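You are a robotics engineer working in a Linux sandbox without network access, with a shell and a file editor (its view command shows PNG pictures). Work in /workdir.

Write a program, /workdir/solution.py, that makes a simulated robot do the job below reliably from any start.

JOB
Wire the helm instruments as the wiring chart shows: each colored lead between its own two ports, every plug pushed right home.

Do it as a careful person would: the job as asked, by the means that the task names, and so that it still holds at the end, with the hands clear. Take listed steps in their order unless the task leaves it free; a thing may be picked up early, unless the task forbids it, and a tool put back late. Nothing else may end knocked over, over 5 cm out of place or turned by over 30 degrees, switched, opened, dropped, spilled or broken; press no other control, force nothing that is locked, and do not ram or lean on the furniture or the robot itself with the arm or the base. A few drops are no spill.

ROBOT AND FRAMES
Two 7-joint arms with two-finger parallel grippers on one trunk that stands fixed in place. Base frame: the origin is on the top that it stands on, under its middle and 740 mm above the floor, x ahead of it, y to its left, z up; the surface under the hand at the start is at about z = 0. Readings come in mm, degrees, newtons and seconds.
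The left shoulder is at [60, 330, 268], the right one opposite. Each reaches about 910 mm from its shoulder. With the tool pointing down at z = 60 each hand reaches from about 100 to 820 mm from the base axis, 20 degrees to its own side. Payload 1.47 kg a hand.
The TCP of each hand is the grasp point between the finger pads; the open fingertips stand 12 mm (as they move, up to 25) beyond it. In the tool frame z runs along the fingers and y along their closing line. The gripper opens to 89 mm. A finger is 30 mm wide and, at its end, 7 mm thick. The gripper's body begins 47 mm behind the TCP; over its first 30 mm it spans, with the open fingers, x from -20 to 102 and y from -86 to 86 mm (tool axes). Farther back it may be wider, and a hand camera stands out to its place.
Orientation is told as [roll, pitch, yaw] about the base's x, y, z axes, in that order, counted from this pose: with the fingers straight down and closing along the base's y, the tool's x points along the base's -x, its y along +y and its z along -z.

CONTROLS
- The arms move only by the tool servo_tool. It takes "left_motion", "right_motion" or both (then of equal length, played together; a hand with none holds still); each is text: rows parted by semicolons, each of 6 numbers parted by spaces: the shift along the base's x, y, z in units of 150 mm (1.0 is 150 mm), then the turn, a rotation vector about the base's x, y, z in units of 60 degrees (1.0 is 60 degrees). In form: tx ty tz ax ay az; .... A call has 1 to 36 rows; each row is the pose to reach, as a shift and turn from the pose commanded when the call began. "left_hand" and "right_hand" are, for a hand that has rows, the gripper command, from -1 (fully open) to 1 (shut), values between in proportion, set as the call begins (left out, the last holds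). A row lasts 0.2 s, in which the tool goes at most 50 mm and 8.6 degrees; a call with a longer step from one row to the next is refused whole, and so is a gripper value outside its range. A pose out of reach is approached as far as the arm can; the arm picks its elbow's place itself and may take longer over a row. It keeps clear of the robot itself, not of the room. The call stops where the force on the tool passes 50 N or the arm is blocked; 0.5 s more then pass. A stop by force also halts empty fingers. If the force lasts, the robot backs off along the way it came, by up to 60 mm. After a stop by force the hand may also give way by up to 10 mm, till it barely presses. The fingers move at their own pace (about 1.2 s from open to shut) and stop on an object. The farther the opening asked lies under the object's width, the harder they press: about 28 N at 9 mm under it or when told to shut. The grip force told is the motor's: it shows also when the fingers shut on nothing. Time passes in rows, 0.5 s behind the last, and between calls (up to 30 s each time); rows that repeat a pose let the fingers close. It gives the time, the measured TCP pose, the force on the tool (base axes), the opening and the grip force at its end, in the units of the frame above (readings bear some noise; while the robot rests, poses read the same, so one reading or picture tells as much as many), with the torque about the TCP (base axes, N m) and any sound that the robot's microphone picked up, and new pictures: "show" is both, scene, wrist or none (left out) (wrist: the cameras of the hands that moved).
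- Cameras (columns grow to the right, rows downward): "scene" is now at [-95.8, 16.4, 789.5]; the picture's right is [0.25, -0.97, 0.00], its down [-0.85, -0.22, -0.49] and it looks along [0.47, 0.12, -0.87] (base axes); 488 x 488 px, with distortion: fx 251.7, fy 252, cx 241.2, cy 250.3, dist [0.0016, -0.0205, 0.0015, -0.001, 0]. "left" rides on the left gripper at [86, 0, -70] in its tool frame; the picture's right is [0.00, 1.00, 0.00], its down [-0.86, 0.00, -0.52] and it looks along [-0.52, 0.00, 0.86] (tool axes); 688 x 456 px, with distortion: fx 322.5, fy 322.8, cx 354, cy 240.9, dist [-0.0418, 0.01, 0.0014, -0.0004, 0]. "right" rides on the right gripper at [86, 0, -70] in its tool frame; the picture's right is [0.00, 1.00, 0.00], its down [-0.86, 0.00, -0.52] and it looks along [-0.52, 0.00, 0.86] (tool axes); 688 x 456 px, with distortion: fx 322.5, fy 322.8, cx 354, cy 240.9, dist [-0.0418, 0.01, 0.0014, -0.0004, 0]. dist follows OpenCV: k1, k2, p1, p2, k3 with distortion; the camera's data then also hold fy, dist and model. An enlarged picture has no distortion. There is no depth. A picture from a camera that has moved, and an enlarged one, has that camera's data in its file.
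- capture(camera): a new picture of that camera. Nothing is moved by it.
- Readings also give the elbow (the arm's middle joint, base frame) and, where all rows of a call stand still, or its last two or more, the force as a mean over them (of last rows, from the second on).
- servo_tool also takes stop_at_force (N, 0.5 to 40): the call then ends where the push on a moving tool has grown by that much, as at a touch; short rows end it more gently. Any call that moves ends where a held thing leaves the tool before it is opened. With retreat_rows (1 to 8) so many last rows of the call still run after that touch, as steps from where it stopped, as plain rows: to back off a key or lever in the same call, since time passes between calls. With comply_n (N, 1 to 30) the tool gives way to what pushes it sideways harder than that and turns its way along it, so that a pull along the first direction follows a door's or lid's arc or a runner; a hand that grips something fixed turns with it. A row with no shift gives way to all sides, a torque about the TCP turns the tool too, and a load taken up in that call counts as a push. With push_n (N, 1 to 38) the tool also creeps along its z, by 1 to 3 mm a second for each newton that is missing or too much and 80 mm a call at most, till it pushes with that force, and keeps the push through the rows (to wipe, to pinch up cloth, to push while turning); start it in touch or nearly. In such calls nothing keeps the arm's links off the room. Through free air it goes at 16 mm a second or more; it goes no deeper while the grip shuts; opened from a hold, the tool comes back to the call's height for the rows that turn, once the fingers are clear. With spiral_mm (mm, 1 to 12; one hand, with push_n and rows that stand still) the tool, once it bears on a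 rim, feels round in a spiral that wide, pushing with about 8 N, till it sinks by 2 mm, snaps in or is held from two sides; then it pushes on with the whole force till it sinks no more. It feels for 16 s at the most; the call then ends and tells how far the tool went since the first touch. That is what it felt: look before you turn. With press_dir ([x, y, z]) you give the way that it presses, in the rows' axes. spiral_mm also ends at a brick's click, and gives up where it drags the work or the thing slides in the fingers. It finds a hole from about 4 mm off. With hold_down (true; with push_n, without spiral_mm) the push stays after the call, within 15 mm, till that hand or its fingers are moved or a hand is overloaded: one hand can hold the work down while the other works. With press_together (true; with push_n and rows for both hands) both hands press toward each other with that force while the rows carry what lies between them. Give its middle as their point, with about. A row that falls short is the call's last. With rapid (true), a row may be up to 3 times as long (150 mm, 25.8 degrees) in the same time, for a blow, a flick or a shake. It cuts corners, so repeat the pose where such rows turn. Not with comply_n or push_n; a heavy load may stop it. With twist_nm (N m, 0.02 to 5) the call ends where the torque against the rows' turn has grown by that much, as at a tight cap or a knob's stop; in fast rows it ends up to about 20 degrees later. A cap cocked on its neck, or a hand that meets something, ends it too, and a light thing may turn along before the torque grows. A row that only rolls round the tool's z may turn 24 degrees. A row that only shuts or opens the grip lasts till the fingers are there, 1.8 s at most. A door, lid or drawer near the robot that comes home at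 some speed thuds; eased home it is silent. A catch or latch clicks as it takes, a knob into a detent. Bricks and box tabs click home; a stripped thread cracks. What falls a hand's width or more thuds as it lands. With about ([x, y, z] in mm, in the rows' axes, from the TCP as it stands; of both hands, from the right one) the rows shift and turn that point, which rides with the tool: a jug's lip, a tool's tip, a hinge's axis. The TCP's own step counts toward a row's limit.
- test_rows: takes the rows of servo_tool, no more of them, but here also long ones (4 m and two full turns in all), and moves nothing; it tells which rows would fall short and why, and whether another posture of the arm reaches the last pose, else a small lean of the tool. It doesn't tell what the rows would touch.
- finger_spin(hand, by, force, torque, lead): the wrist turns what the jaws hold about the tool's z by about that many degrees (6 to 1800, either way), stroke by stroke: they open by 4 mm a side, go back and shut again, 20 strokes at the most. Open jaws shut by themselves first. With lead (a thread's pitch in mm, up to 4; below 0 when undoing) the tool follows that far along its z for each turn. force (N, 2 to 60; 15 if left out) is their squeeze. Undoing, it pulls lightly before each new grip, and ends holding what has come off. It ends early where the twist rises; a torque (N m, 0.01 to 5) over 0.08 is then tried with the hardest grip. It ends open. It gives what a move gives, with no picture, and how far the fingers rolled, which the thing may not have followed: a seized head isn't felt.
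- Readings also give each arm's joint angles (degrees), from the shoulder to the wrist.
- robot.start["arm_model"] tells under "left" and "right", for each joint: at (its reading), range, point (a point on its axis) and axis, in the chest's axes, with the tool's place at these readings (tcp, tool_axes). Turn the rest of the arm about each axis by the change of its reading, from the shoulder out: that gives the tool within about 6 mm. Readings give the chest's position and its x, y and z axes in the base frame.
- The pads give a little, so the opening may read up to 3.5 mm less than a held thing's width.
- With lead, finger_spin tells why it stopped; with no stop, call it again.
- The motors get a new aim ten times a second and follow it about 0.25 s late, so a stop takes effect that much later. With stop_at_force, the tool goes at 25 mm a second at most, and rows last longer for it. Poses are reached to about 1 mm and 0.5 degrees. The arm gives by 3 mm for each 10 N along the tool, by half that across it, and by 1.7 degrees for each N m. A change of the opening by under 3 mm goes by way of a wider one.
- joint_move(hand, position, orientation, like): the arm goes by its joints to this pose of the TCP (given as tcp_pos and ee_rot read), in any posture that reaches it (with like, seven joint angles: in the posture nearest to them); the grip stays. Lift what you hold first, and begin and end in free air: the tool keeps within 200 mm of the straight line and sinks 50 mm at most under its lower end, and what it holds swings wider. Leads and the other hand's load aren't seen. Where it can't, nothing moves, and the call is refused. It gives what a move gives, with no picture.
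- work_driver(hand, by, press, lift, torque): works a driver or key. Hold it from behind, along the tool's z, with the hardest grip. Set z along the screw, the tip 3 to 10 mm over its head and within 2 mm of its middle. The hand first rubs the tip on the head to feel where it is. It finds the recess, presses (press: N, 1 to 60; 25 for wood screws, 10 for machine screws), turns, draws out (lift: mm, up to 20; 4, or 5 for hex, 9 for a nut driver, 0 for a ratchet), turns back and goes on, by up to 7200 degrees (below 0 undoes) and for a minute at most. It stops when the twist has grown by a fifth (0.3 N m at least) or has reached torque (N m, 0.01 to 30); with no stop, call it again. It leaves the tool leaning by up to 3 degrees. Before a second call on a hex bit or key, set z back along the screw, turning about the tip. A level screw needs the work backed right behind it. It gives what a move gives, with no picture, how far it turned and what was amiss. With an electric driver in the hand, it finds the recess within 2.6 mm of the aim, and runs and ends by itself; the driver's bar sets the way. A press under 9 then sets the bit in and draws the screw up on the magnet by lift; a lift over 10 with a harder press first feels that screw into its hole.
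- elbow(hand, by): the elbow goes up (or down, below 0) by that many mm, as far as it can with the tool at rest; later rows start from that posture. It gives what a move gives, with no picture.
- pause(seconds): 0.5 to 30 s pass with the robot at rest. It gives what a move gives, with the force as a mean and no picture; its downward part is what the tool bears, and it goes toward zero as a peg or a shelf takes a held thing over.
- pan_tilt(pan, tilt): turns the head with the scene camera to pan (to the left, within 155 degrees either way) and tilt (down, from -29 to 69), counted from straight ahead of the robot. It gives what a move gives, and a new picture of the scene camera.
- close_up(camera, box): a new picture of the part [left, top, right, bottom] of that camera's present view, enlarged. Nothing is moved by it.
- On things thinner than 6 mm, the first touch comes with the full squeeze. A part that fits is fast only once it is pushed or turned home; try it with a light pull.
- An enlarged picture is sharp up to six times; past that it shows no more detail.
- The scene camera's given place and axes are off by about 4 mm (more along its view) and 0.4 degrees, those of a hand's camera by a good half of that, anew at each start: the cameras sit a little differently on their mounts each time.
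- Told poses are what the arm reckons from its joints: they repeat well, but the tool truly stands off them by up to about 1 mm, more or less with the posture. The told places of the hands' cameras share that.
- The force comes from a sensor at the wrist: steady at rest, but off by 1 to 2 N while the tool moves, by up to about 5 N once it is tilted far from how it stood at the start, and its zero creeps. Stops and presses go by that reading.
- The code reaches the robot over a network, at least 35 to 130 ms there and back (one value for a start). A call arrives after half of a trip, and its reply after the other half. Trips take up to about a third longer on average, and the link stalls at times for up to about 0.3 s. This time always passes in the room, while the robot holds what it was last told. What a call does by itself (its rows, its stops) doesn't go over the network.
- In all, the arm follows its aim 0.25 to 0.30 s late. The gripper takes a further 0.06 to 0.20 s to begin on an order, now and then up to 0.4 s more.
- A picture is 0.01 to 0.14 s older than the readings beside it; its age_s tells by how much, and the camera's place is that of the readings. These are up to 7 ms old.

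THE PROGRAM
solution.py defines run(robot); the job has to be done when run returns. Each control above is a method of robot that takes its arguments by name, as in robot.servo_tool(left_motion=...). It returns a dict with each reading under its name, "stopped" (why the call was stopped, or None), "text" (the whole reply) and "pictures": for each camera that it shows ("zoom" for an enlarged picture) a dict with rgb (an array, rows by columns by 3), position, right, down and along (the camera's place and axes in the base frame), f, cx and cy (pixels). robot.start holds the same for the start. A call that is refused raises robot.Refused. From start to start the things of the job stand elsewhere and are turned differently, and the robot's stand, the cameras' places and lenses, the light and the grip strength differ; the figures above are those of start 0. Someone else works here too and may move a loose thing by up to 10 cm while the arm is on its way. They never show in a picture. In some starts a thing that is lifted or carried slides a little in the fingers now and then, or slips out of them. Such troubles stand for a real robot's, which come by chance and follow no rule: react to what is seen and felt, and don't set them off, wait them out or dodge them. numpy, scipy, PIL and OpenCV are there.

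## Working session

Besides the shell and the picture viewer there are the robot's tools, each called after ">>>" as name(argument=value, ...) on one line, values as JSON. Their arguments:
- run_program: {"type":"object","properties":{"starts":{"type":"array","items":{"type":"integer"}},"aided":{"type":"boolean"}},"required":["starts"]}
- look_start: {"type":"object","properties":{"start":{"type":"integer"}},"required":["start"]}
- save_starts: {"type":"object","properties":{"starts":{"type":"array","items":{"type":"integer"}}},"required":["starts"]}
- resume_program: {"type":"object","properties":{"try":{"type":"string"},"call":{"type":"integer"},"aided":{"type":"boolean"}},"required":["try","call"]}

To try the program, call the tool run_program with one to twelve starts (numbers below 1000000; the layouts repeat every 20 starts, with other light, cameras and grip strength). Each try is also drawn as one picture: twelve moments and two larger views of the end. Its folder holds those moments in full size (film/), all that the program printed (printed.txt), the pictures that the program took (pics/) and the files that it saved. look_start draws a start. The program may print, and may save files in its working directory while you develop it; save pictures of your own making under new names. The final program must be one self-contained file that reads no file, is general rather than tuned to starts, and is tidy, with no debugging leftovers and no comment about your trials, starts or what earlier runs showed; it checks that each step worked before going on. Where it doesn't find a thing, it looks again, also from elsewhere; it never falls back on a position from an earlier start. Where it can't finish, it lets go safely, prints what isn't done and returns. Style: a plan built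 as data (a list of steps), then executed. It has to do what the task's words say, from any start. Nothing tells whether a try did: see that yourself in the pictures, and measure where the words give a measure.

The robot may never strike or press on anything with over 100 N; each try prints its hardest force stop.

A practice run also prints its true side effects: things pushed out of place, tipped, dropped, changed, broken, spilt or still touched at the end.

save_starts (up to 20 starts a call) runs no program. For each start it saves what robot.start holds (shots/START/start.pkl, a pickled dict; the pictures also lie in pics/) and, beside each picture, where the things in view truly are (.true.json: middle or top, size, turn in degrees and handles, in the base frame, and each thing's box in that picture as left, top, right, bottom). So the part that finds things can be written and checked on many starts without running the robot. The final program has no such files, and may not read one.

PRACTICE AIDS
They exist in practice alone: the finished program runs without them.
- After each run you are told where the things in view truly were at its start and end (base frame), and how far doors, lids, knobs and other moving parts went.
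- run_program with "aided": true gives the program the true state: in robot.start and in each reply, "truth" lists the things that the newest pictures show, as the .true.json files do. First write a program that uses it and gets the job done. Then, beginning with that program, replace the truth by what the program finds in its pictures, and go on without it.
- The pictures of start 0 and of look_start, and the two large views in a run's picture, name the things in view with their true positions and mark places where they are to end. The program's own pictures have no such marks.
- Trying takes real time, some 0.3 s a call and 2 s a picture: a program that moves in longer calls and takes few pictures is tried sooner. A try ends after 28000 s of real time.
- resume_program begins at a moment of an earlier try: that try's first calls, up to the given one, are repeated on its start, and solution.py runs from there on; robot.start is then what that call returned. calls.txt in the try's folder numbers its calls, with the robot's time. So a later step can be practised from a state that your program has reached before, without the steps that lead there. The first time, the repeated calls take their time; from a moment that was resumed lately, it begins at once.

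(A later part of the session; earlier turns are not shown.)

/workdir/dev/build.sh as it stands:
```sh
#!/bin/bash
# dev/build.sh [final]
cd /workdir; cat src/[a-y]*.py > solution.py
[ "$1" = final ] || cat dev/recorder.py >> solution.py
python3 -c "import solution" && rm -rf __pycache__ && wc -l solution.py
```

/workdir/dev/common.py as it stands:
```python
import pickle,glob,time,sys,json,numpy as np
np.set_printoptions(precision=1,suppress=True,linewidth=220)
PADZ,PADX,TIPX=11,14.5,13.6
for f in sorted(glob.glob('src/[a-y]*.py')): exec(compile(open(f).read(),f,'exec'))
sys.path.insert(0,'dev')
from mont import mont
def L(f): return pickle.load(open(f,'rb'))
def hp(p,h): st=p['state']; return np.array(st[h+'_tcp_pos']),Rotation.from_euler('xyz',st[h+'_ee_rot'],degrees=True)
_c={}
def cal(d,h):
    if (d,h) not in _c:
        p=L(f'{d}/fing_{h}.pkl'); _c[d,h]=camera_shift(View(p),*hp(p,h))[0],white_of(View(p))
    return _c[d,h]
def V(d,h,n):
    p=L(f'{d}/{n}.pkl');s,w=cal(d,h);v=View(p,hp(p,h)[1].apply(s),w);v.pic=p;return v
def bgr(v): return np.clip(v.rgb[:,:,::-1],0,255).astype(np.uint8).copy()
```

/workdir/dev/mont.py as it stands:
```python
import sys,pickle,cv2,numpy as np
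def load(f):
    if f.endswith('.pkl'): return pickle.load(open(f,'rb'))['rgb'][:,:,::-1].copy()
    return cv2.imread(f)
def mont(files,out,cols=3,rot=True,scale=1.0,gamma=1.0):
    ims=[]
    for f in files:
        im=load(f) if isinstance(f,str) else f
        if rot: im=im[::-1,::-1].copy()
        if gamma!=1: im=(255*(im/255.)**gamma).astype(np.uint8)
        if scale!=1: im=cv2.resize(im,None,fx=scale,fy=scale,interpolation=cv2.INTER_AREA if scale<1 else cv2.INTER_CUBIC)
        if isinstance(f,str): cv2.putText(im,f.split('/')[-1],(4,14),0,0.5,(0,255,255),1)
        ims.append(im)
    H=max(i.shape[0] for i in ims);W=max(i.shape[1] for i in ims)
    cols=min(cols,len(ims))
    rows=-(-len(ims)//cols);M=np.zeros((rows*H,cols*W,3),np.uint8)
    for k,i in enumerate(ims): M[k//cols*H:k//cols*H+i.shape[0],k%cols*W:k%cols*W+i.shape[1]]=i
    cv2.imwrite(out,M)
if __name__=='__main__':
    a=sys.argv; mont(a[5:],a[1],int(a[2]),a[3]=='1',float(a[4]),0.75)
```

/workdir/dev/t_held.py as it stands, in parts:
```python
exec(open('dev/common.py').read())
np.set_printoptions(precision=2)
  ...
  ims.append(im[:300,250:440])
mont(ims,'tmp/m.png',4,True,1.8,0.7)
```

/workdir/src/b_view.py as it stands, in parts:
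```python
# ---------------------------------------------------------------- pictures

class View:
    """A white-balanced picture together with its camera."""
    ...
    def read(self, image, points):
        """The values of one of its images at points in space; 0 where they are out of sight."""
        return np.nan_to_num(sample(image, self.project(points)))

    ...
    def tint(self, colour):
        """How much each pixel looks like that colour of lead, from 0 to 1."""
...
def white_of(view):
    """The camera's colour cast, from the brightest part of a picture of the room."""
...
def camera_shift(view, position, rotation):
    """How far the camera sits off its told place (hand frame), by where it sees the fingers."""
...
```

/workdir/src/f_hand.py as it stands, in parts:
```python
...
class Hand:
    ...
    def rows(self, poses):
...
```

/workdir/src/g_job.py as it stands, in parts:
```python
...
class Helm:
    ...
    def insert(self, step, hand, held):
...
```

>>> run_program(starts=[0,5,7], aided=true)

```text
start 0: the program ran to its end; ended at 360 s after 255 calls; force stops 0; side effects: none; picture: runs/009_start0/film.png
truly, at the start (base frame, mm): blue lead middle [275.0, 235.0, 3.0]; blue plug middle [393.0, 302.0, 8.0], turned -88.0 degrees; blue plug middle [399.0, 178.0, 8.0], turned -88.0 degrees; green lead middle [292.0, 455.0, 3.0]; green plug middle [415.0, 514.0, 8.0], turned -91.0 degrees; green plug middle [412.0, 390.0, 8.0], turned -91.0 degrees; red lead middle [178.0, -161.0, 3.0]; red plug middle [303.0, -111.0, 8.0], turned -95.0 degrees; red plug middle [291.0, -234.0, 8.0], turned -95.0 degrees; yellow lead middle [292.0, 10.0, 3.0]; yellow plug middle [418.0, 58.0, 8.0], turned -96.0 degrees; yellow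 plug middle [404.0, -65.0, 8.0], turned -96.0 degrees
truly, at the end (base frame, mm): blue lead middle [360.0, 311.0, 21.0]; blue plug middle [467.0, 435.0, 42.0], turned -89.0 degrees; blue plug middle [467.0, 190.0, 42.0], turned -90.0 degrees; green lead middle [357.0, 197.0, 20.0]; green plug middle [467.0, 300.0, 42.0], turned -90.0 degrees; green plug middle [467.0, 80.0, 42.0], turned -90.0 degrees; red lead middle [352.0, -74.0, 21.0]; red plug middle [465.0, 20.0, 42.0], turned -90.0 degrees; red plug middle [464.0, -167.0, 42.0], turned -90.0 degrees; yellow lead middle [352.0, -152.0, 22.0]; yellow plug middle [465.0, -63.0, 42.0], turned -90.0 degrees; yellow plug middle [465.0, -245.0, 42.0], turned -90.0 degrees
t 360 cpu 29 troubles 2

start 5: the program ran to its end; ended at 652 s after 449 calls; force stops 1, the hardest at 50 N; side effects: none; picture: runs/009_start5/film.png
truly, at the start (base frame, mm): blue lead middle [261.0, 47.0, 3.0]; blue plug middle [368.0, 130.0, 8.0], turned -79.0 degrees; blue plug middle [391.0, 8.0, 8.0], turned -79.0 degrees; green lead middle [226.0, 240.0, 3.0]; green plug middle [341.0, 311.0, 8.0], turned -85.0 degrees; green plug middle [351.0, 188.0, 8.0], turned -85.0 degrees; red lead middle [237.0, -339.0, 3.0]; red plug middle [354.0, -273.0, 8.0], turned -88.0 degrees; red plug middle [358.0, -397.0, 8.0], turned -88.0 degrees; yellow lead middle [233.0, -90.0, 3.0]; yellow plug middle [356.0, -37.0, 8.0], turned -94.0 degrees; yellow plug middle [347.0, -161.0, 8.0], turned -94.0 degrees
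truly, at the end (base frame, mm): blue lead middle [299.0, 0.0, 12.0]; blue plug middle [219.0, 69.0, 8.0], turned -24.0 degrees; blue plug middle [466.0, 89.0, 42.0], turned -87.0 degrees; green lead middle [356.0, 90.0, 21.0]; green plug middle [467.0, 200.0, 42.0], turned -89.0 degrees; green plug middle [467.0, -20.0, 42.0], turned -91.0 degrees; red lead middle [355.0, -193.0, 21.0]; red plug middle [465.0, -81.0, 42.0], turned -88.0 degrees; red plug middle [465.0, -267.0, 42.0], turned -90.0 degrees; yellow lead middle [355.0, -233.0, 23.0]; yellow plug middle [465.0, -163.0, 42.0], turned -90.0 degrees; yellow plug middle [465.0, -345.0, 42.0], turned -90.0 degrees; wiring chart middle [699.0, 312.0, 186.0], turned -90.0 degrees
Not done: blue plug into port 1 from the left (the plug could not be taken where it lay)
t 652 cpu 66 troubles 9

start 7: the program ran to its end; ended at 553 s after 365 calls; force stops 0; side effects: none; picture: runs/009_start7/film.png
truly, at the start (base frame, mm): blue lead middle [231.0, 53.0, 3.0]; blue plug middle [334.0, 152.0, 8.0], turned -72.0 degrees; blue plug middle [356.0, 32.0, 8.0], turned -69.0 degrees; green lead middle [212.0, 244.0, 3.0]; green plug middle [311.0, 337.0, 8.0], turned -74.0 degrees; green plug middle [346.0, 218.0, 8.0], turned -74.0 degrees; red lead middle [253.0, -303.0, 3.0]; red plug middle [358.0, -219.0, 8.0], turned -79.0 degrees; red plug middle [383.0, -341.0, 8.0], turned -79.0 degrees; yellow lead middle [204.0, -81.0, 3.0]; yellow plug middle [331.0, -35.0, 8.0], turned -93.0 degrees; yellow plug middle [316.0, -139.0, 8.0], turned -91.0 degrees
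truly, at the end (base frame, mm): blue lead middle [363.0, 200.0, 20.0]; blue plug middle [467.0, 335.0, 42.0], turned -90.0 degrees; blue plug middle [466.0, 89.0, 42.0], turned -87.0 degrees; green lead middle [357.0, 87.0, 20.0]; green plug middle [467.0, 200.0, 42.0], turned -90.0 degrees; green plug middle [467.0, -20.0, 42.0], turned -90.0 degrees; red lead middle [352.0, -175.0, 23.0]; red plug middle [465.0, -80.0, 42.0], turned -90.0 degrees; red plug middle [465.0, -267.0, 42.0], turned -90.0 degrees; yellow lead middle [305.0, -139.0, 14.0]; yellow plug middle [465.0, -163.0, 42.0], turned -90.0 degrees; yellow plug middle [350.0, -188.0, 8.0], turned -89.0 degrees; wiring chart middle [680.0, 357.0, 186.0], turned -92.0 degrees
Not done: yellow plug into port 10 from the left (the plug was no longer where it had been seen)
t 553 cpu 49 troubles 12
```

```bash
cd /workdir
cut -c1-230 runs/009_start0/log.txt | head -60; grep -vE 'fit_ring|stand_out|fit_held|push|choose_hand' runs/009_start5/log.txt | cut -c1-200 | tail -n +20 | head -70
```

```text
  4     6   camera_shift ([2.5 1.6 0.1] 1.00)
  6     9   camera_shift ([0.  1.3 0.3] 1.00)
  7     9   read_chart ({'blue': [0, 2], 'green': [1, 4], 'red': [5, 8], 'yellow': [6, 9]} 10)
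 15    15   study_ports yaw 0.2 [480.6  57.   42. ]
 19    21   survey 2 views 0:blue[392.6 301. ]/1=0.0 2:blue[397.4 176.4]/2=0.3 1:green[413.2 512.3]/-0=5.6 4:green[411.2 389.4]/7=2.0 5:red[ 304.7 -111.2]/-1=0.0 8:red[ 292.9 -234.7]/-8=0.6 6:yellow[419.8  56.8]/-8=1.0 9:yellow[40
 19    21 do  <blue0>
 20    21   choose_hand (left 0.91)
 22    27   find_plugs (blue[392.3 302.1]/4)
 25    33   pick (left [  5.2   0.  -20.    0. ]) gaps [16.8, 88.8]
 29    38   fit_held ([  5.2   0.7 -20.4   0.1] 0.70) exp [  5.2   0.  -20.    0. ] true [  4.1  -0.2 -19.5] tilt 90 [17.0, 16.0, 52.0]
 29    38   fit_ring ([479.2 434.8  41.9] 1.00) from [480.6 434.9  42. ]
 32    43   push True {'comply_n': 2.0} [461.3 434.8  62.7] F [-19.7, 0.7, 1.7] gap 16.8
 36    47   stand_out blue -0.56 port [479.2 434.8  41.9] true [467.0, 435.0, 42.0]
 39    50   survey 2 views 2:blue[400.6 182.6]/-39=-3.0 1:green[413.2 512. ]/-0=5.6 4:green[411.2 389.3]/7=2.0 5:red[ 304.8 -111.2]/-1=0.0 8:red[ 293.  -234.8]/-7=0.6 6:yellow[420.   57.5]/-8=1.0 9:yellow[407.2 -66.1]/-0=0.0
 39    50 do  <blue2>
 40    50   choose_hand (left -39.11)
 42    56   find_plugs (blue[400.3 183.3]/-41)
 45    62   pick (left [  4.6   0.  -19.5   0. ]) gaps [16.8, 88.8]
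 49    67   fit_held ([  4.4   0.5 -19.8   0.1] 0.72) exp [  4.6   0.  -19.5   0. ] true [  3.5  -0.6 -19.6] tilt 90 [17.0, 16.0, 52.0]
 49    67   fit_ring ([479.2 189.9  42. ] 1.00) from [479.6 189.8  42. ]
 51    71   push True {'comply_n': 2.0} [462.1 190.   61.8] F [-20.5, 1.2, 2.6] gap 16.8
 55    75   stand_out blue -0.63 port [479.2 189.9  42. ] true [467.0, 190.0, 42.0]
 58    77   survey 2 views 1:green[413.8 512.7]/7=5.6 4:green[410.1 388.7]/0=2.0 5:red[ 304.8 -111.1]/-7=0.0 8:red[ 293.  -234.9]/-8=0.6 6:yellow[418.7  57.6]/-7=1.0 9:yellow[407.2 -66.2]/0=0.0
 58    77 do  <red5>
 60    81   choose_hand (right -7.46)
 62    84   find_plugs (red[ 305.  -110.8]/-6)
 65    90   pick (right [  4.    0.  -20.6   0. ]) gaps [88.8, 16.0]
 69    95   fit_held ([  3.4   0.  -20.9   1.7] 0.87) exp [  4.    0.  -20.6   0. ] true [  1.4  -0.2 -21.2] tilt 90 [16.0, 16.0, 48.0]
 69    95   fit_ring ([481.   19.7  42.3] 1.00) from [479.2  19.9  42. ]
 72   100   push True {'comply_n': 2.0} [463.6  20.   63.2] F [-20.1, -1.2, 2.3] gap 16.0
 76   104   stand_out red 0.61 port [481.   19.7  42.3] true [465.0, 20.0, 42.0]
 80   109   survey 2 views 1:green[412.9 512.1]/-0=5.6 4:green[410.6 388.8]/0=2.0 8:red[ 295.3 -235.2]/-67=-3.0 6:yellow[419.2  57.8]/-8=1.0 9:yellow[407.1 -66.5]/-0=0.0
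 80   109 do  <red8>
 81   109   choose_hand (right -67.43)
 83   114   find_plugs (red[ 296.7 -235.5]/-65)
 86   120   pick (right [  5.1   0.  -19.8   0. ]) gaps [88.8, 15.5]
 90   126   fit_held ([  4.1  -0.2 -19.4   4.1] 0.91) exp [  5.1   0.  -19.8   0. ] true [  2.8   0.6 -18.8] tilt 93 [16.0, 16.0, 48.0]
 90   126   fit_ring ([ 481.  -167.4   42.1] 1.00) from [ 482. -167.   42.]
 92   130   push True {'comply_n': 2.0} [ 462.9 -167.5   61.7] F [-19.1, 1.3, 0.3] gap 15.5
 96   134   stand_out red 1.66 port [ 481.  -167.4   42.1] true [464.0, -167.0, 43.0]
 99   137   survey 2 views 1:green[412.9 512.2]/-0=5.6 4:green[410.6 388.9]/0=2.0 6:yellow[313.1 -53.2]/-7=5.0 9:yellow[406.7 -66.1]/-0=2.0
 99   137 do  <green4>
101   140   choose_hand (left 0.29)
103   142   find_plugs (green[410.8 390.1]/-3)
108   151   pick (left [  4.9   0.  -19.9   0. ]) gaps [16.8, 88.8]
112   159   fit_held ([  5.4   0.1 -20.6   0.1] 0.91) exp [  4.9   0.  -19.9   0. ] true [  4.4   0.3 -20.3] tilt 90 [17.0, 16.0, 52.0]
112   159   fit_ring ([479.3  79.9  42. ] 1.00) from [479.4  79.8  42. ]
115   164   push True {'comply_n': 2.0} [461.4  80.   62.6] F [-19.8, 0.7, 1.1] gap 16.8
119   168   stand_out green -0.64 port [479.3  79.9  42. ] true [467.0, 80.0, 42.0]
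123   172   survey 2 views 1:green[401.6 360. ]/37=-3.0 6:yellow[419.6  57.3]/-8=5.0 9:yellow[406.8 -66.2]/-0=2.0
123   172 do  <green1>
124   172   choose_hand (left 36.98)
126   176   find_plugs (green[401.2 360.7]/34)
129   182   pick (left [  4.7   0.  -19.7   0. ]) gaps [17.2, 88.8]
133   187   fit_held ([  5.    0.2 -20.7   0. ] 0.89) exp [  4.7   0.  -19.7   0. ] true [  3.5   0.3 -20.1] tilt 90 [17.0, 16.0, 52.0]
133   187   fit_ring ([479.1 299.7  42.1] 1.00) from [479.9 299.8  42. ]
135   191   push True {'comply_n': 2.0} [461.4 299.8  62.4] F [-20.3, 1.3, 1.7] gap 16.8
139   195   stand_out green -0.58 port [479.1 299.7  42.1] true [467.0, 300.0, 42.0]
142   198   survey 2 views 6:yellow[419.3  57.5]/-8=5.0 9:yellow[406.9 -66.3]/-0=2.0
142   198 do  <yellow9>
102   161   pick (right [  4.9   0.  -19.5   0. ]) gaps [88.8, 15.5]
115   177   survey 2 views 1:green[341.3 312.3]/6=4.9 4:green[351.  188.9]/2=2.0 6:yellow[ 305.8 -152.6]/179=5.1 9:yellow[ 260.  -150.3]/179=2.0
115   177 do  <green4>
119   182   find_plugs (green[351.2 188.5]/5)
122   188   pick (left [  4.7   0.  -20.1   0. ]) gaps [16.8, 88.8]
124   193   heard: pop
137   208   survey 2 views 1:green[342.  287.9]/67=-3.0 6:yellow[ 303.2 -155.6]/157=5.0 9:yellow[ 345.  -161.2]/-1=2.0
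137   208 do  <green1>
140   212   find_plugs (green[340.8 288.5]/66)
143   218   pick (left [  5.4   0.  -19.9   0. ]) gaps [17.2, 88.8]
156   234   survey 2 views 6:yellow[ 260.4 -150.3]/179=3.0 9:yellow[ 303.  -155.3]/157=4.0
156   234 do  <yellow6>
161   245   find_plugs ()
161   245 TROUBLE do  <yellow6> the plug was no longer where it had been seen
161   245 let_go 
167   256   survey 2 views 6:yellow[ 303.7 -160.5]/179=8.0 9:yellow[ 344.8 -161.1]/-1=2.0
167   256 do  <yellow9>
170   259   find_plugs (yellow[ 346.7 -160.6]/-3)
173   265   pick (right [  5.1   0.  -19.9   0. ]) gaps [88.8, 16.0]
182   278   stopped: stopped in row 2 (right hand): the force on the tool passed its limit at 50 N (the readings are from after the
187   282   survey 2 views 6:yellow[ 283.2 -234.1]/143=4.0
187   282 do  <yellow6>
188   282   test: right hand would fall short: row 1, 2, 3 (row 1: joint 2, 7 at its end (1 is at the shoulder); short by 73.0 mm and 50.0 degrees; 
189   282   test: right hand would fall short: row 1, 2, 3 (row 1: joint 2, 7 at its end (1 is at the shoulder); short by 64.0 mm and 40.0 degrees; 
193   291   find_plugs ()
193   291 TROUBLE do  <yellow6> the plug was no longer where it had been seen
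193   291 let_go 
198   300   survey 2 views 6:yellow[361.  -34.9]/52=3.0
198   300 do  <yellow6>
202   307   find_plugs (yellow[365. -35.]/50)
207   316   pick (left [  4.5   0.  -19.5   0. ]) gaps [16.0, 88.8]
219   336 do  <blue0>
223   339 TROUBLE do  <blue0> the plug came out of its port
223   339 let_go 
225   342 do  <green1>
227   344 do  <green4>
230   348 do  <yellow6>
235   358 do  <blue2>
238   362 do  <red5>
240   365 do  <red8>
242   367 do  <yellow9>
248   374   survey 2 views 0:blue[440.3 172.3]/-0=4.0
248   374 do  <blue0>
251   377   find_plugs (blue[439.6 171.9]/-4)
255   381   look_round crowded
255   381   pick None gaps [88.8, 88.8]
255   381 let_go 
257   384 drag_clear  <blue0>
257   384   drag_goal ([ 26.2 -42.6   0. ] 60)
268   402 TROUBLE do  <blue0> the plug could not be taken where it lay
268   402 let_go 
274   411   survey 2 views 0:blue[421.7 191.4]/23=7.0
274   411 do  <blue0>
277   415   find_plugs (blue[420.3 191.5]/21)
281   418   look_round crowded
281   418   pick None gaps [88.8, 88.8]
281   418 let_go 
283   421 drag_clear  <blue0>
283   421   drag_goal ([ 29.1 -40.7   0. ] 60)
294   441 TROUBLE do  <blue0> the plug could not be taken where it lay
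294   441 let_go 
301   451   survey 2 views 0:blue[372.2 175.8]/23=10.0
301   451 do  <blue0>
304   454   find_plugs (blue[372.2 175.9]/24)
308   458   look_round crowded
308   458   pick None gaps [88.8, 88.8]
308   458 let_go 
310   461 drag_clear  <blue0>
310   461   drag_goal ([-28.6 -41.    0. ] 0)
321   476 TROUBLE do  <blue0> the plug could not be taken where it lay
```

```bash
cd /workdir && cat > dev/pics.py <<'E'
# python3 dev/pics.py cols scale run:call,call,... [run:...]   (call numbers as in log.txt; nearest picture at or before)
import sys,pickle,cv2,numpy as np
sys.path.insert(0,'dev');from mont import mont
ims=[]
for a in sys.argv[3:]:
    r,cs=a.split(':');st,calls=pickle.load(open(f'runs/{r}/rec.pkl','rb'))
    for c in cs.split(','):
        k=int(c)
        while not(isinstance(calls[k-1][2],dict) and calls[k-1][2]['pictures']):k-=1
        for n,p in calls[k-1][2]['pictures'].items():
            im=cv2.imdecode(p['rgb'],1)[::-1,::-1,::-1].copy();im=(255*(im/255.)**.75).astype(np.uint8)
            cv2.putText(im,f'{r} {k} {calls[k-1][1]["camera"]}',(4,22),0,0.8,(0,255,255),2);ims.append(im)
mont(ims,'tmp/m.png',int(sys.argv[1]),False,float(sys.argv[2]))
E
cat > dev/calls.py <<'E'
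import sys,pickle,numpy as np
st,calls=pickle.load(open(f'runs/{sys.argv[1]}/rec.pkl','rb'))
for k in range(int(sys.argv[2]),int(sys.argv[3])+1):
    n,kw,r=calls[k-1]
    h='left' if 'left_motion' in kw or 'left' in kw.values() else 'right'
    o={a:(round(b,2) if isinstance(b,float) else b) for a,b in kw.items() if 'motion' not in a and a not in('press_dir','box')}
    print(k,n[:5],h[0],o,*([r.get(h+x) for x in('_tcp_pos','_ee_rot','_contact_force','_finger_gap')]+[r.get('heard') or '',(r['stopped'] or '')[:int(sys.argv[4]) if len(sys.argv)>4 else 60]] if isinstance(r,dict) and n in('servo_tool','joint_move') else []))
E
python3 dev/pics.py 3 0.66 009_start5:114,115,136,137,247,251; python3 dev/calls.py 009_start5 122 125;python3 dev/calls.py 009_start5 178 184 400; grep -E 'TROUBLE|heard|stopped' runs/009_start{0,7}/log.txt | cut -c1-150
```

```text
122 servo l {'left_hand': 1.0} [346.4, 188.1, 28.1] [-0.2, -0.3, 5.6] [-0.1, -0.5, 0.3] 16.8  
123 servo l {} [346.3, 188.0, 92.0] [0.2, 0.0, 5.6] [0.2, -0.4, -0.5] 16.8  
124 servo l {} [354.4, -18.6, 92.1] [-0.2, 0.3, -0.8] [-0.2, -0.3, -0.4] 16.8 pop 
125 servo l {} [390.5, -18.4, 76.8] [-0.1, -0.2, -0.3] [0.1, -0.2, -0.4] 16.8  
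178 servo r {} [444.5, -344.3, 62.0] [0.1, 0.1, -0.5] [-0.5, 0.2, -0.3] 16.0  
179 servo r {} [444.6, -343.1, 61.9] [0.1, 0.1, -0.5] [-0.2, 0.2, -0.4] 16.0  
180 servo r {'push_n': 22.0, 'comply_n': 2.0} [460.4, -344.0, 61.3] [0.0, 1.7, -0.3] [-20.1, 0.8, 1.2] 16.0 snap 
181 servo r {'right_hand': 0.28} [460.3, -344.1, 61.3] [0.0, 1.7, -0.2] [-0.5, 0.2, -0.1] 32.3  
182 servo r {} [464.5, -343.8, 99.0] [0.4, 0.0, -0.2] [-1.1, -0.1, 0.7] 32.3  stopped in row 2 (right hand): the force on the tool passed its limit at 50 N (the readings are from after the stop); the commanded pose is now the measured one
183 servo r {'right_hand': -1.0} [446.8, -344.0, 149.9] [-0.1, -0.3, -0.8] [0.0, 0.4, 0.1] 88.8  
184 close r {'camera': 'right'}
runs/009_start0/log.txt:179   251 TROUBLE do  <yellow6> the plug could not be taken where it lay
runs/009_start0/log.txt:207   292 TROUBLE do  <yellow6> the plug could not be taken where it lay
runs/009_start7/log.txt: 69    98   stopped: stopped in row 2 (left hand): the held thing left the tool; the commanded pose is now the measured one
runs/009_start7/log.txt: 69    98 TROUBLE do  <green4> the left arm stopped: stopped in row 2 (left hand): the held thing left the tool; the commanded
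runs/009_start7/log.txt:101   142 TROUBLE do  <red8> the plug was no longer where it had been seen
runs/009_start7/log.txt:108   154 TROUBLE do  <red8> the plug was no longer where it had been seen
runs/009_start7/log.txt:152   218 TROUBLE do  <green4> the plug could not be taken where it lay
runs/009_start7/log.txt:168   242   heard: pop
runs/009_start7/log.txt:224   320 TROUBLE do  <yellow9> the plug was no longer where it had been seen
runs/009_start7/log.txt:233   337 TROUBLE do  <yellow9> the plug was no longer where it had been seen
runs/009_start7/log.txt:242   354 TROUBLE do  <yellow9> the plug was no longer where it had been seen
runs/009_start7/log.txt:251   372 TROUBLE do  <yellow9> the plug was no longer where it had been seen
runs/009_start7/log.txt:260   389 TROUBLE do  <yellow9> the plug was no longer where it had been seen
runs/009_start7/log.txt:269   406 TROUBLE do  <yellow9> the plug was no longer where it had been seen
runs/009_start7/log.txt:278   423 TROUBLE do  <yellow9> the plug was no longer where it had been seen
runs/009_start7/log.txt:285   435 TROUBLE do  <blue0> the plug came out of its port
```

View /workdir/tmp/m.png

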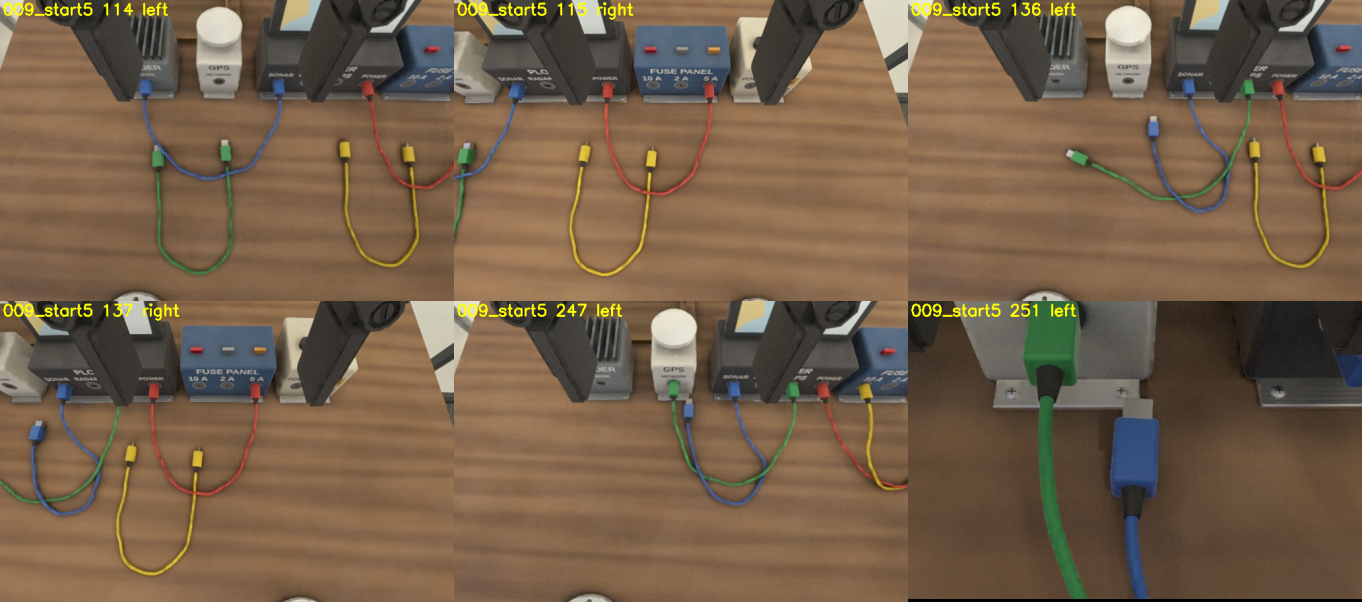

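```bash
cd /workdir && python3 - <<'E'
import pickle,numpy as np
for s in (0,5,7):
    st,calls=pickle.load(open(f'runs/009_start{s}/rec.pkl','rb'))
    for k,(n,kw,r) in enumerate(calls):
        if 'push_n' in kw:
            h='left' if 'left_motion' in kw else 'right'
            print(s,k+1,h,r[h+'_tcp_pos'],[np.round(np.subtract(calls[k+j][2][h+'_tcp_pos'],r[h+'_tcp_pos']),1).tolist() for j in(1,2)],calls[k+3][2][h+'_tcp_pos'],np.round(r[h+'_joint angles']).astype(int).tolist())
    if s==5: print(calls[181][2]['text'][:1200]);print([calls[j][2]['right_joint angles'] for j in (180,181,182)])
E
python3 dev/pics.py 3 0.66 009_start5:177,184 009_start7:101,108,224,220; grep -E "survey" runs/009_start7/log.txt | sed -n '5,6p;12,13p' | cut -c1-250
```

```text
0 32 left [461.3, 434.8, 62.7] [[-0.1, 0.1, -0.1], [3.5, 0.3, 38.5]] [450.4, 434.7, 149.9] [87, -39, -100, 135, -52, 52, -157]
0 51 left [462.1, 190.0, 61.8] [[-0.1, 0.0, 0.0], [2.7, 1.2, 36.2]] [452.1, 189.9, 152.7] [131, -25, -112, 135, -36, 43, -135]
0 72 right [463.6, 20.0, 63.2] [[0.0, 0.0, 0.0], [1.6, -3.2, 34.1]] [456.8, 19.4, 155.2] [76, 32, -40, 110, 28, 49, -158]
0 92 right [462.9, -167.5, 61.7] [[0.0, 0.0, 0.0], [2.4, -1.2, 37.7]] [455.0, -167.6, 152.5] [70, 18, -48, 131, 22, 44, -176]
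0 115 left [461.4, 80.0, 62.6] [[-0.1, -0.1, -0.1], [3.6, 1.9, 36.3]] [452.7, 79.9, 152.1] [154, -31, -120, 124, -38, 47, -122]
0 135 left [461.4, 299.8, 62.4] [[-0.1, 0.1, 0.0], [3.5, 1.0, 37.3]] [450.9, 299.9, 151.8] [102, -40, -98, 137, -54, 53, -137]
0 160 right [462.6, -245.2, 61.9] [[0.0, 0.1, 0.0], [2.6, -0.9, 37.2]] [453.9, -244.4, 153.1] [54, 9, -42, 139, 10, 36, -176]
0 226 left [461.8, -62.9, 61.3] [[-0.1, -0.1, 0.0], [3.1, 2.9, 32.1]] [455.3, -63.0, 155.2] [170, -62, -108, 100, -61, 70, -101]
5 32 left [462.5, 335.5, 61.6] [[0.0, 0.0, 0.0], [2.6, 0.7, 37.5]] [452.5, 336.8, 152.2] [101, -27, -103, 139, -40, 44, -152]
5 67 right [459.1, 90.8, 62.4] [[-0.2, 0.0, -0.1], [5.3, -3.0, 36.9]] [450.5, 90.5, 151.4] [68, 36, -26, 99, 21, 51, -147]
5 88 right [460.9, -79.2, 62.2] [[-0.1, 0.0, 0.0], [3.7, -1.9, 37.6]] [450.0, -79.8, 151.9] [68, 20, -37, 125, 20, 42, -163]
5 108 right [460.1, -266.2, 62.3] [[0.0, 0.0, 0.0], [4.8, 0.4, 38.8]] [449.0, -266.4, 151.8] [46, 7, -36, 141, 7, 35, -176]
5 129 left [462.9, -19.7, 62.6] [[0.0, -0.1, 0.0], [2.9, 2.6, 35.1]] [455.2, -18.7, 153.9] [75, 32, -38, 110, 26, 48, -158]
5 149 left [462.5, 200.8, 62.3] [[-0.2, 0.0, -0.1], [2.7, 0.4, 36.7]] [453.4, 201.1, 152.8] [67, 13, -49, 137, 17, 37, -176]
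5 180 right [460.4, -344.0, 61.3] [[-0.1, -0.1, 0.0], [4.1, 0.2, 37.7]] [446.8, -344.0, 149.9] [104, -20, -107, 140, -31, 40, -159]
5 213 left [464.2, -162.3, 62.0] [[0.0, 0.0, 0.0], [1.5, 2.6, 32.9]] [458.9, -160.1, 156.4] [61, 45, -15, 81, 14, 57, -138]
t: 278.1
left_tcp_pos: [330.0, 199.6, 300.3]
left_ee_rot: [0.1, 15.2, 0.2]
left_contact_force: [-0.1, -0.2, -0.3]
left_ft_torque: [0.03, -0.01, -0.01]
left_finger_gap: 88.8
left_grasp_force: 0.1
left_joint angles: [71.2, -31.4, -39.0, 125.6, -9.8, 92.1, -140.5]
left_elbow: [52.8, 451.8, 539.3]
right_tcp_pos: [464.5, -343.8, 99.0]
right_ee_rot: [0.4, 0.0, -0.2]
right_contact_force: [-1.1, -0.1, 0.7]
right_ft_torque: [-0.02, 0.04, 0.02]
right_finger_gap: 32.3
right_grasp_force: 0.0
right_joint angles: [88.1, -20.7, -90.2, 139.4, -29.6, 44.6, -159.8]
right_elbow: [109.3, -436.0, 542.0]
right joints allow a turn about the tool's z of: [360.0, -40.0]
chest position: [0.0, -0.1, 268.0]
chest axes: [[1.0, 0.0, 0.0], [0.0, 1.0, 0.0], [0.0, 0.0, 1.0]]
head pan, tilt: [-3.5, 59.5]
stops so far: 1, the hardest at 50 N
stopped in row 2 (right hand): the force on the tool passed its limit at 50 N (the readings are from after the stop); the commanded pose is now the measured one
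[[103.5, -20.0, -107.0, 140.0, -30.8, 39.9, -159.1], [88.1, -20.7, -90.2, 139.4, -29.6, 44.6, -159.8], [69.2, -26.9, -68.4, 139.7, -31.2, 54.9, -157.0]]
7 32 left [460.2, 335.1, 62.0] [[-0.1, 0.0, 0.0], [4.4, 0.0, 39.5]] [447.7, 334.9, 150.9] [101, -26, -103, 139, -39, 43, -152]
7 52 right [461.0, 90.4, 62.6] [[-0.1, -0.1, -0.1], [3.9, -2.3, 35.4]] [452.9, 89.1, 152.6] [66, 36, -23, 98, 18, 51, -146]
7 90 right [461.5, -79.8, 62.3] [[0.0, 0.0, -0.1], [3.5, -2.4, 36.7]] [451.9, -79.0, 152.2] [64, 19, -32, 126, 17, 41, -161]
7 124 left [461.3, 200.1, 62.8] [[0.0, 0.0, 0.1], [3.4, 0.9, 36.2]] [450.1, 199.4, 151.9] [133, -21, -115, 135, -29, 41, -141]
7 172 left [460.8, -20.1, 62.1] [[0.0, 0.0, 0.1], [4.0, 2.8, 36.8]] [451.3, -19.8, 151.5] [79, 36, -44, 108, 33, 54, -162]
7 192 right [463.0, -266.9, 63.4] [[0.0, 0.0, 0.1], [2.5, -0.2, 37.6]] [452.4, -267.3, 153.5] [29, 8, -20, 137, 6, 40, -176]
7 212 right [461.8, -162.9, 61.5] [[-0.1, 0.1, -0.1], [3.0, -1.2, 37.0]] [453.1, -162.3, 153.2] [28, 11, -5, 134, 3, 37, -160]
7 320 left [461.4, 334.8, 62.2] [[-0.1, 0.1, 0.0], [3.0, -0.2, 38.0]] [450.1, 335.1, 151.0] [100, -29, -102, 139, -42, 45, -149]
 98   135   survey 2 views 1:green[307.2 335.7]/22=1.1 4:green[353.4 220. ]/20=3.0 8:red[ 268.2 -163.4]/-120=-3.0 6:yellow[332.  -37.1]/-0=3.1 9:yellow[ 317.2 -140.8]/0=4.0
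105   148   survey 2 views 1:green[306.5 336.3]/15=1.1 4:green[353.3 220.1]/15=3.0 8:red[ 267.9 -163.6]/-120=0.0 6:yellow[ 317.6 -139.4]/7=5.2 9:yellow[ 164.7 -131.5]/-45=2.0
220   311   survey 2 views 9:yellow[ 309.9 -184.9]/179=1.0
229   328   survey 2 views 9:yellow[ 309.  -185.4]/180=4.0
```

View /workdir/tmp/m.png

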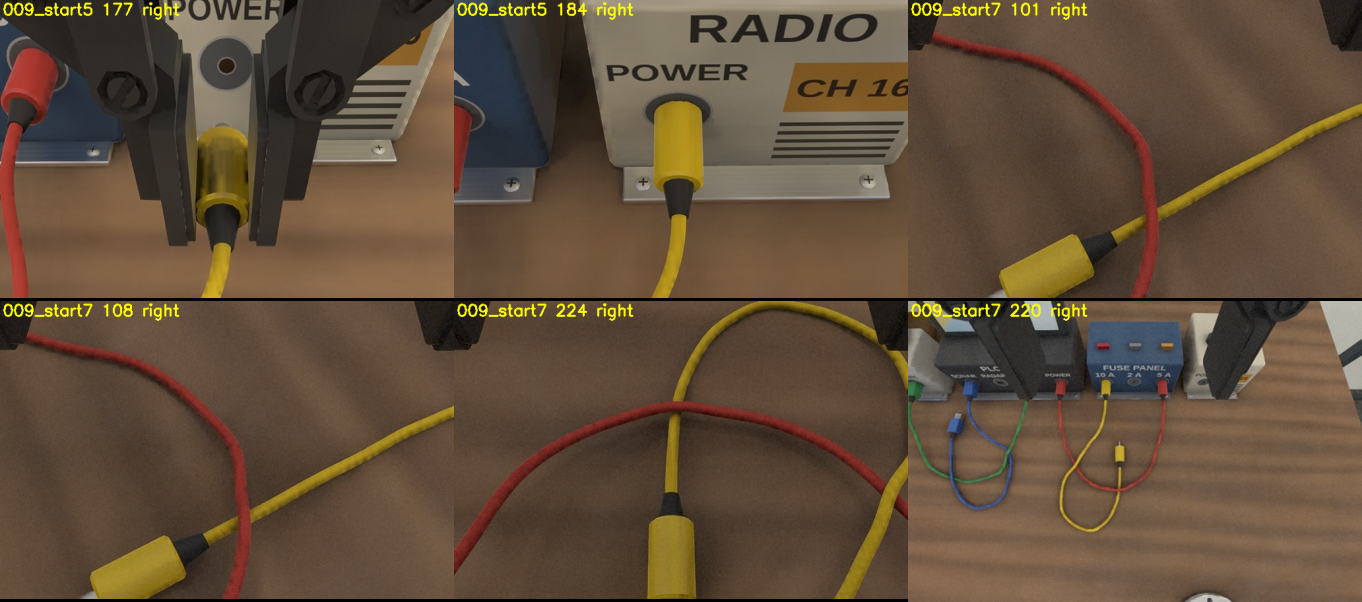

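```bash
cd /workdir && cat >> dev/common.py <<'E'
def REC(r): return L(f'runs/{r}/rec.pkl')
def RV(rec,k):
    """calibrated view of call k"""
    st,calls=rec;h=calls[k-1][1]['camera']
    def pic(j): p=list(calls[j-1][2]['pictures'].values())[0];return dict(p,rgb=cv2.imdecode(p['rgb'],1))
    def pose(j):
        while not(isinstance(calls[j-1][2],dict) and h+'_tcp_pos' in calls[j-1][2]): j-=1
        return hp(dict(state=calls[j-1][2]),h)
    if h+'cal' not in st:
        j=next(j+1 for j,c in enumerate(calls) if c[0]=='close_up' and c[1]['camera']==h)
        v=View(pic(j));st[h+'cal']=camera_shift(v,*pose(j))[0],white_of(v)
    s,w=st[h+'cal'];v=View(pic(k),pose(k)[1].apply(s),w);v.pose=pose(k);v.truth=calls[k-1][2].get('truth');v.white=w;return v
def g2(t): return cv2.cvtColor((np.clip(t,0,1)*255).astype(np.uint8),8)
E
cat > tmp/a.py <<'E'
exec(open('dev/common.py').read())
r=REC('009_start5');v=RV(r,115);print(v.white)
r7=REC('009_start7');w=RV(r7,98);print(w.white)
mont([bgr(v),g2(v.tint('yellow')),bgr(w),g2(w.tint('red'))],'tmp/m.png',2,True,.8)
last=dict(r[0])
for k,(n,kw,rep) in enumerate(r[1][:75]):
    if n=='servo_tool':
        h='left' if 'left_motion' in kw else 'right';rows=kw[h+'_motion'].split(';');d=np.array(rows[-1].split(),float)[:3]*150
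        e=np.subtract(rep[h+'_tcp_pos'],last[h+'_tcp_pos'])-d
        if np.linalg.norm(e)>1.3:print(k+1,h,len(rows),d,'err',e,[a for a in kw if 'motion' not in a],np.round(rep[h+'_joint angles']))
    if isinstance(rep,dict):last.update(rep)
E
python3 tmp/a.py
```

```text
[1.1 1.  0.9]
[1. 1. 1.]
32 left 9 [0. 0. 0.] err [18.3  0.   0.2] ['push_n', 'press_dir', 'comply_n'] [ 101.  -27. -103.  139.  -40.   44. -152.]
34 left 2 [-5.  0. 35.] err [7.6 0.7 2.5] [] [  90.  -26.  -90.  138.  -36.   48. -154.]
35 left 3 [-14.7   0.   50.9] err [2.1 0.6 2.2] ['left_hand'] [  75.  -30.  -72.  138.  -34.   57. -154.]
37 left 8 [-122.5 -136.8  147.8] err [-0.6 -0.4 -1.2] ['left_hand'] [  76.  -34.  -42.  126.  -12.   92. -138.]
58 right 5 [ -4.1  -0.7 -19.6] err [ 1.  -0.6  0.8] ['right_hand'] [ 91.  22. -41. 121.  21.  44. -90.]
67 right 9 [0. 0. 0.] err [18.6  0.1  1.3] ['push_n', 'press_dir', 'comply_n'] [  68.   36.  -26.   99.   21.   51. -147.]
69 right 2 [-5.  0. 35.] err [10.5 -3.   2. ] [] [  69.   32.  -27.   98.   18.   54. -145.]
70 right 3 [-16.2   2.9  50.7] err [ 2.3 -0.2  1.4] ['right_hand'] [  72.   27.  -30.   98.   15.   59. -142.]
```

View /workdir/tmp/m.png

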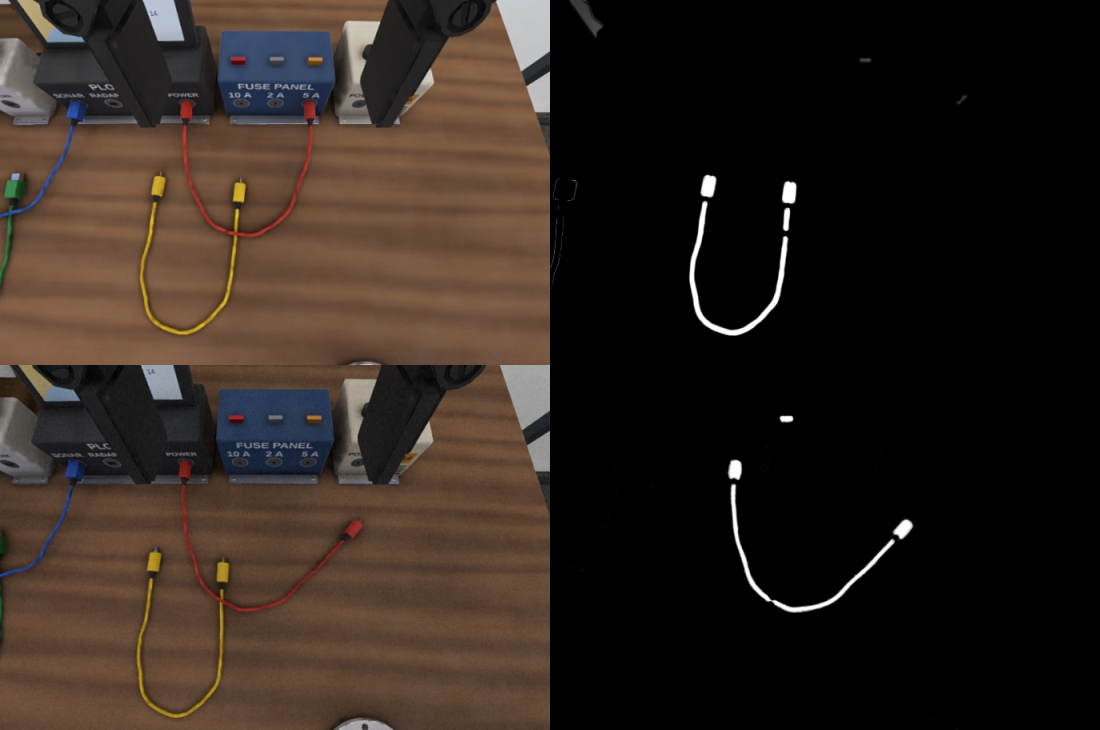

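```bash
cd /workdir && cat > solution.py <<'E'
import numpy as np
def run(robot):
    def go(d,n=1,**k):
        r=robot.servo_tool(left_motion='; '.join([' '.join('%.5f'%(v/150) for v in d)+' 0 0 0']*n),**k)
        print(d,n,list(k),r['left_tcp_pos'],r['left_contact_force'],r['stopped'],np.round(r['left_joint angles']))
    go([0,0,0],3)
    go([0,0,0],1,left_hand=0.28)
    go([0,0,0],4)
    go([-1,0,0],2)
    go([-1,0,0],2)
    go([-5,0,0],2)
    go([-5,0,0],2)
    go([0,0,10],2)
    go([0,0,35],2)
    go([0,0,0],3)
    go([0,0,35],2)
E
```

```text
(no output)
```

>>> resume_program(try="009_start5", call=32)

```text
start 5: the program ran to its end; ended at 55 s after 11 calls; force stops 0; side effects: none; picture: runs/010_start5/film.png
truly, at the start (base frame, mm): blue lead middle [261.0, 47.0, 3.0]; blue plug middle [368.0, 130.0, 8.0], turned -79.0 degrees; blue plug middle [391.0, 8.0, 8.0], turned -79.0 degrees; green lead middle [226.0, 240.0, 3.0]; green plug middle [341.0, 311.0, 8.0], turned -85.0 degrees; green plug middle [351.0, 188.0, 8.0], turned -85.0 degrees; red lead middle [237.0, -339.0, 3.0]; red plug middle [354.0, -273.0, 8.0], turned -88.0 degrees; red plug middle [358.0, -397.0, 8.0], turned -88.0 degrees; yellow lead middle [233.0, -90.0, 3.0]; yellow plug middle [356.0, -37.0, 8.0], turned -94.0 degrees; yellow plug middle [347.0, -161.0, 8.0], turned -94.0 degrees
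truly, at the end (base frame, mm): blue lead middle [326.0, 233.0, 15.0]; blue plug middle [467.0, 335.0, 42.0], turned -90.0 degrees; blue plug middle [372.0, 55.0, 8.0], turned -143.0 degrees; green lead middle [226.0, 240.0, 3.0]; green plug middle [341.0, 311.0, 8.0], turned -85.0 degrees; green plug middle [351.0, 188.0, 8.0], turned -85.0 degrees; red lead middle [237.0, -339.0, 3.0]; red plug middle [354.0, -273.0, 8.0], turned -88.0 degrees; red plug middle [358.0, -397.0, 8.0], turned -88.0 degrees; yellow lead middle [233.0, -90.0, 3.0]; yellow plug middle [356.0, -37.0, 8.0], turned -94.0 degrees; yellow plug middle [347.0, -161.0, 8.0], turned -94.0 degrees; wiring chart middle [699.0, 312.0, 186.0], turned -90.0 degrees
[0, 0, 0] 3 [] [462.4, 335.5, 61.7] [-20.0, 0.4, 2.7] None [ 102.  -27. -103.  139.  -40.   44. -152.]
[0, 0, 0] 1 ['left_hand'] [462.3, 335.5, 61.7] [0.3, -0.3, 0.0] None [ 101.  -27. -103.  139.  -40.   44. -152.]
[0, 0, 0] 4 [] [462.2, 335.5, 61.7] [0.0, 0.0, 0.0] None [ 101.  -27. -103.  139.  -40.   44. -152.]
[-1, 0, 0] 2 [] [464.3, 335.6, 61.5] [-13.0, -0.9, -2.9] None [ 101.  -27. -103.  139.  -41.   43. -151.]
[-1, 0, 0] 2 [] [464.3, 335.6, 61.5] [-10.9, -0.9, -3.2] None [ 101.  -27. -103.  139.  -41.   43. -151.]
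[-5, 0, 0] 2 [] [464.1, 336.6, 64.5] [-2.8, -0.4, -1.5] None [ 100.  -27. -102.  139.  -41.   43. -152.]
[-5, 0, 0] 2 [] [460.3, 336.0, 65.4] [0.1, 0.1, 0.1] None [  98.  -27. -100.  140.  -40.   43. -152.]
[0, 0, 10] 2 [] [460.1, 336.0, 75.4] [0.0, -0.2, -0.3] None [  95.  -26.  -97.  140.  -39.   44. -152.]
[0, 0, 35] 2 [] [459.9, 336.7, 111.2] [0.2, -0.3, -0.2] None [  86.  -27.  -85.  139.  -36.   50. -154.]
[0, 0, 0] 3 [] [459.9, 336.6, 111.2] [-0.2, 0.1, -0.2] None [  86.  -27.  -85.  139.  -36.   50. -154.]
[0, 0, 35] 2 [] [459.4, 336.4, 145.9] [0.0, -0.1, -0.3] None [  79.  -29.  -76.  137.  -34.   57. -155.]
```

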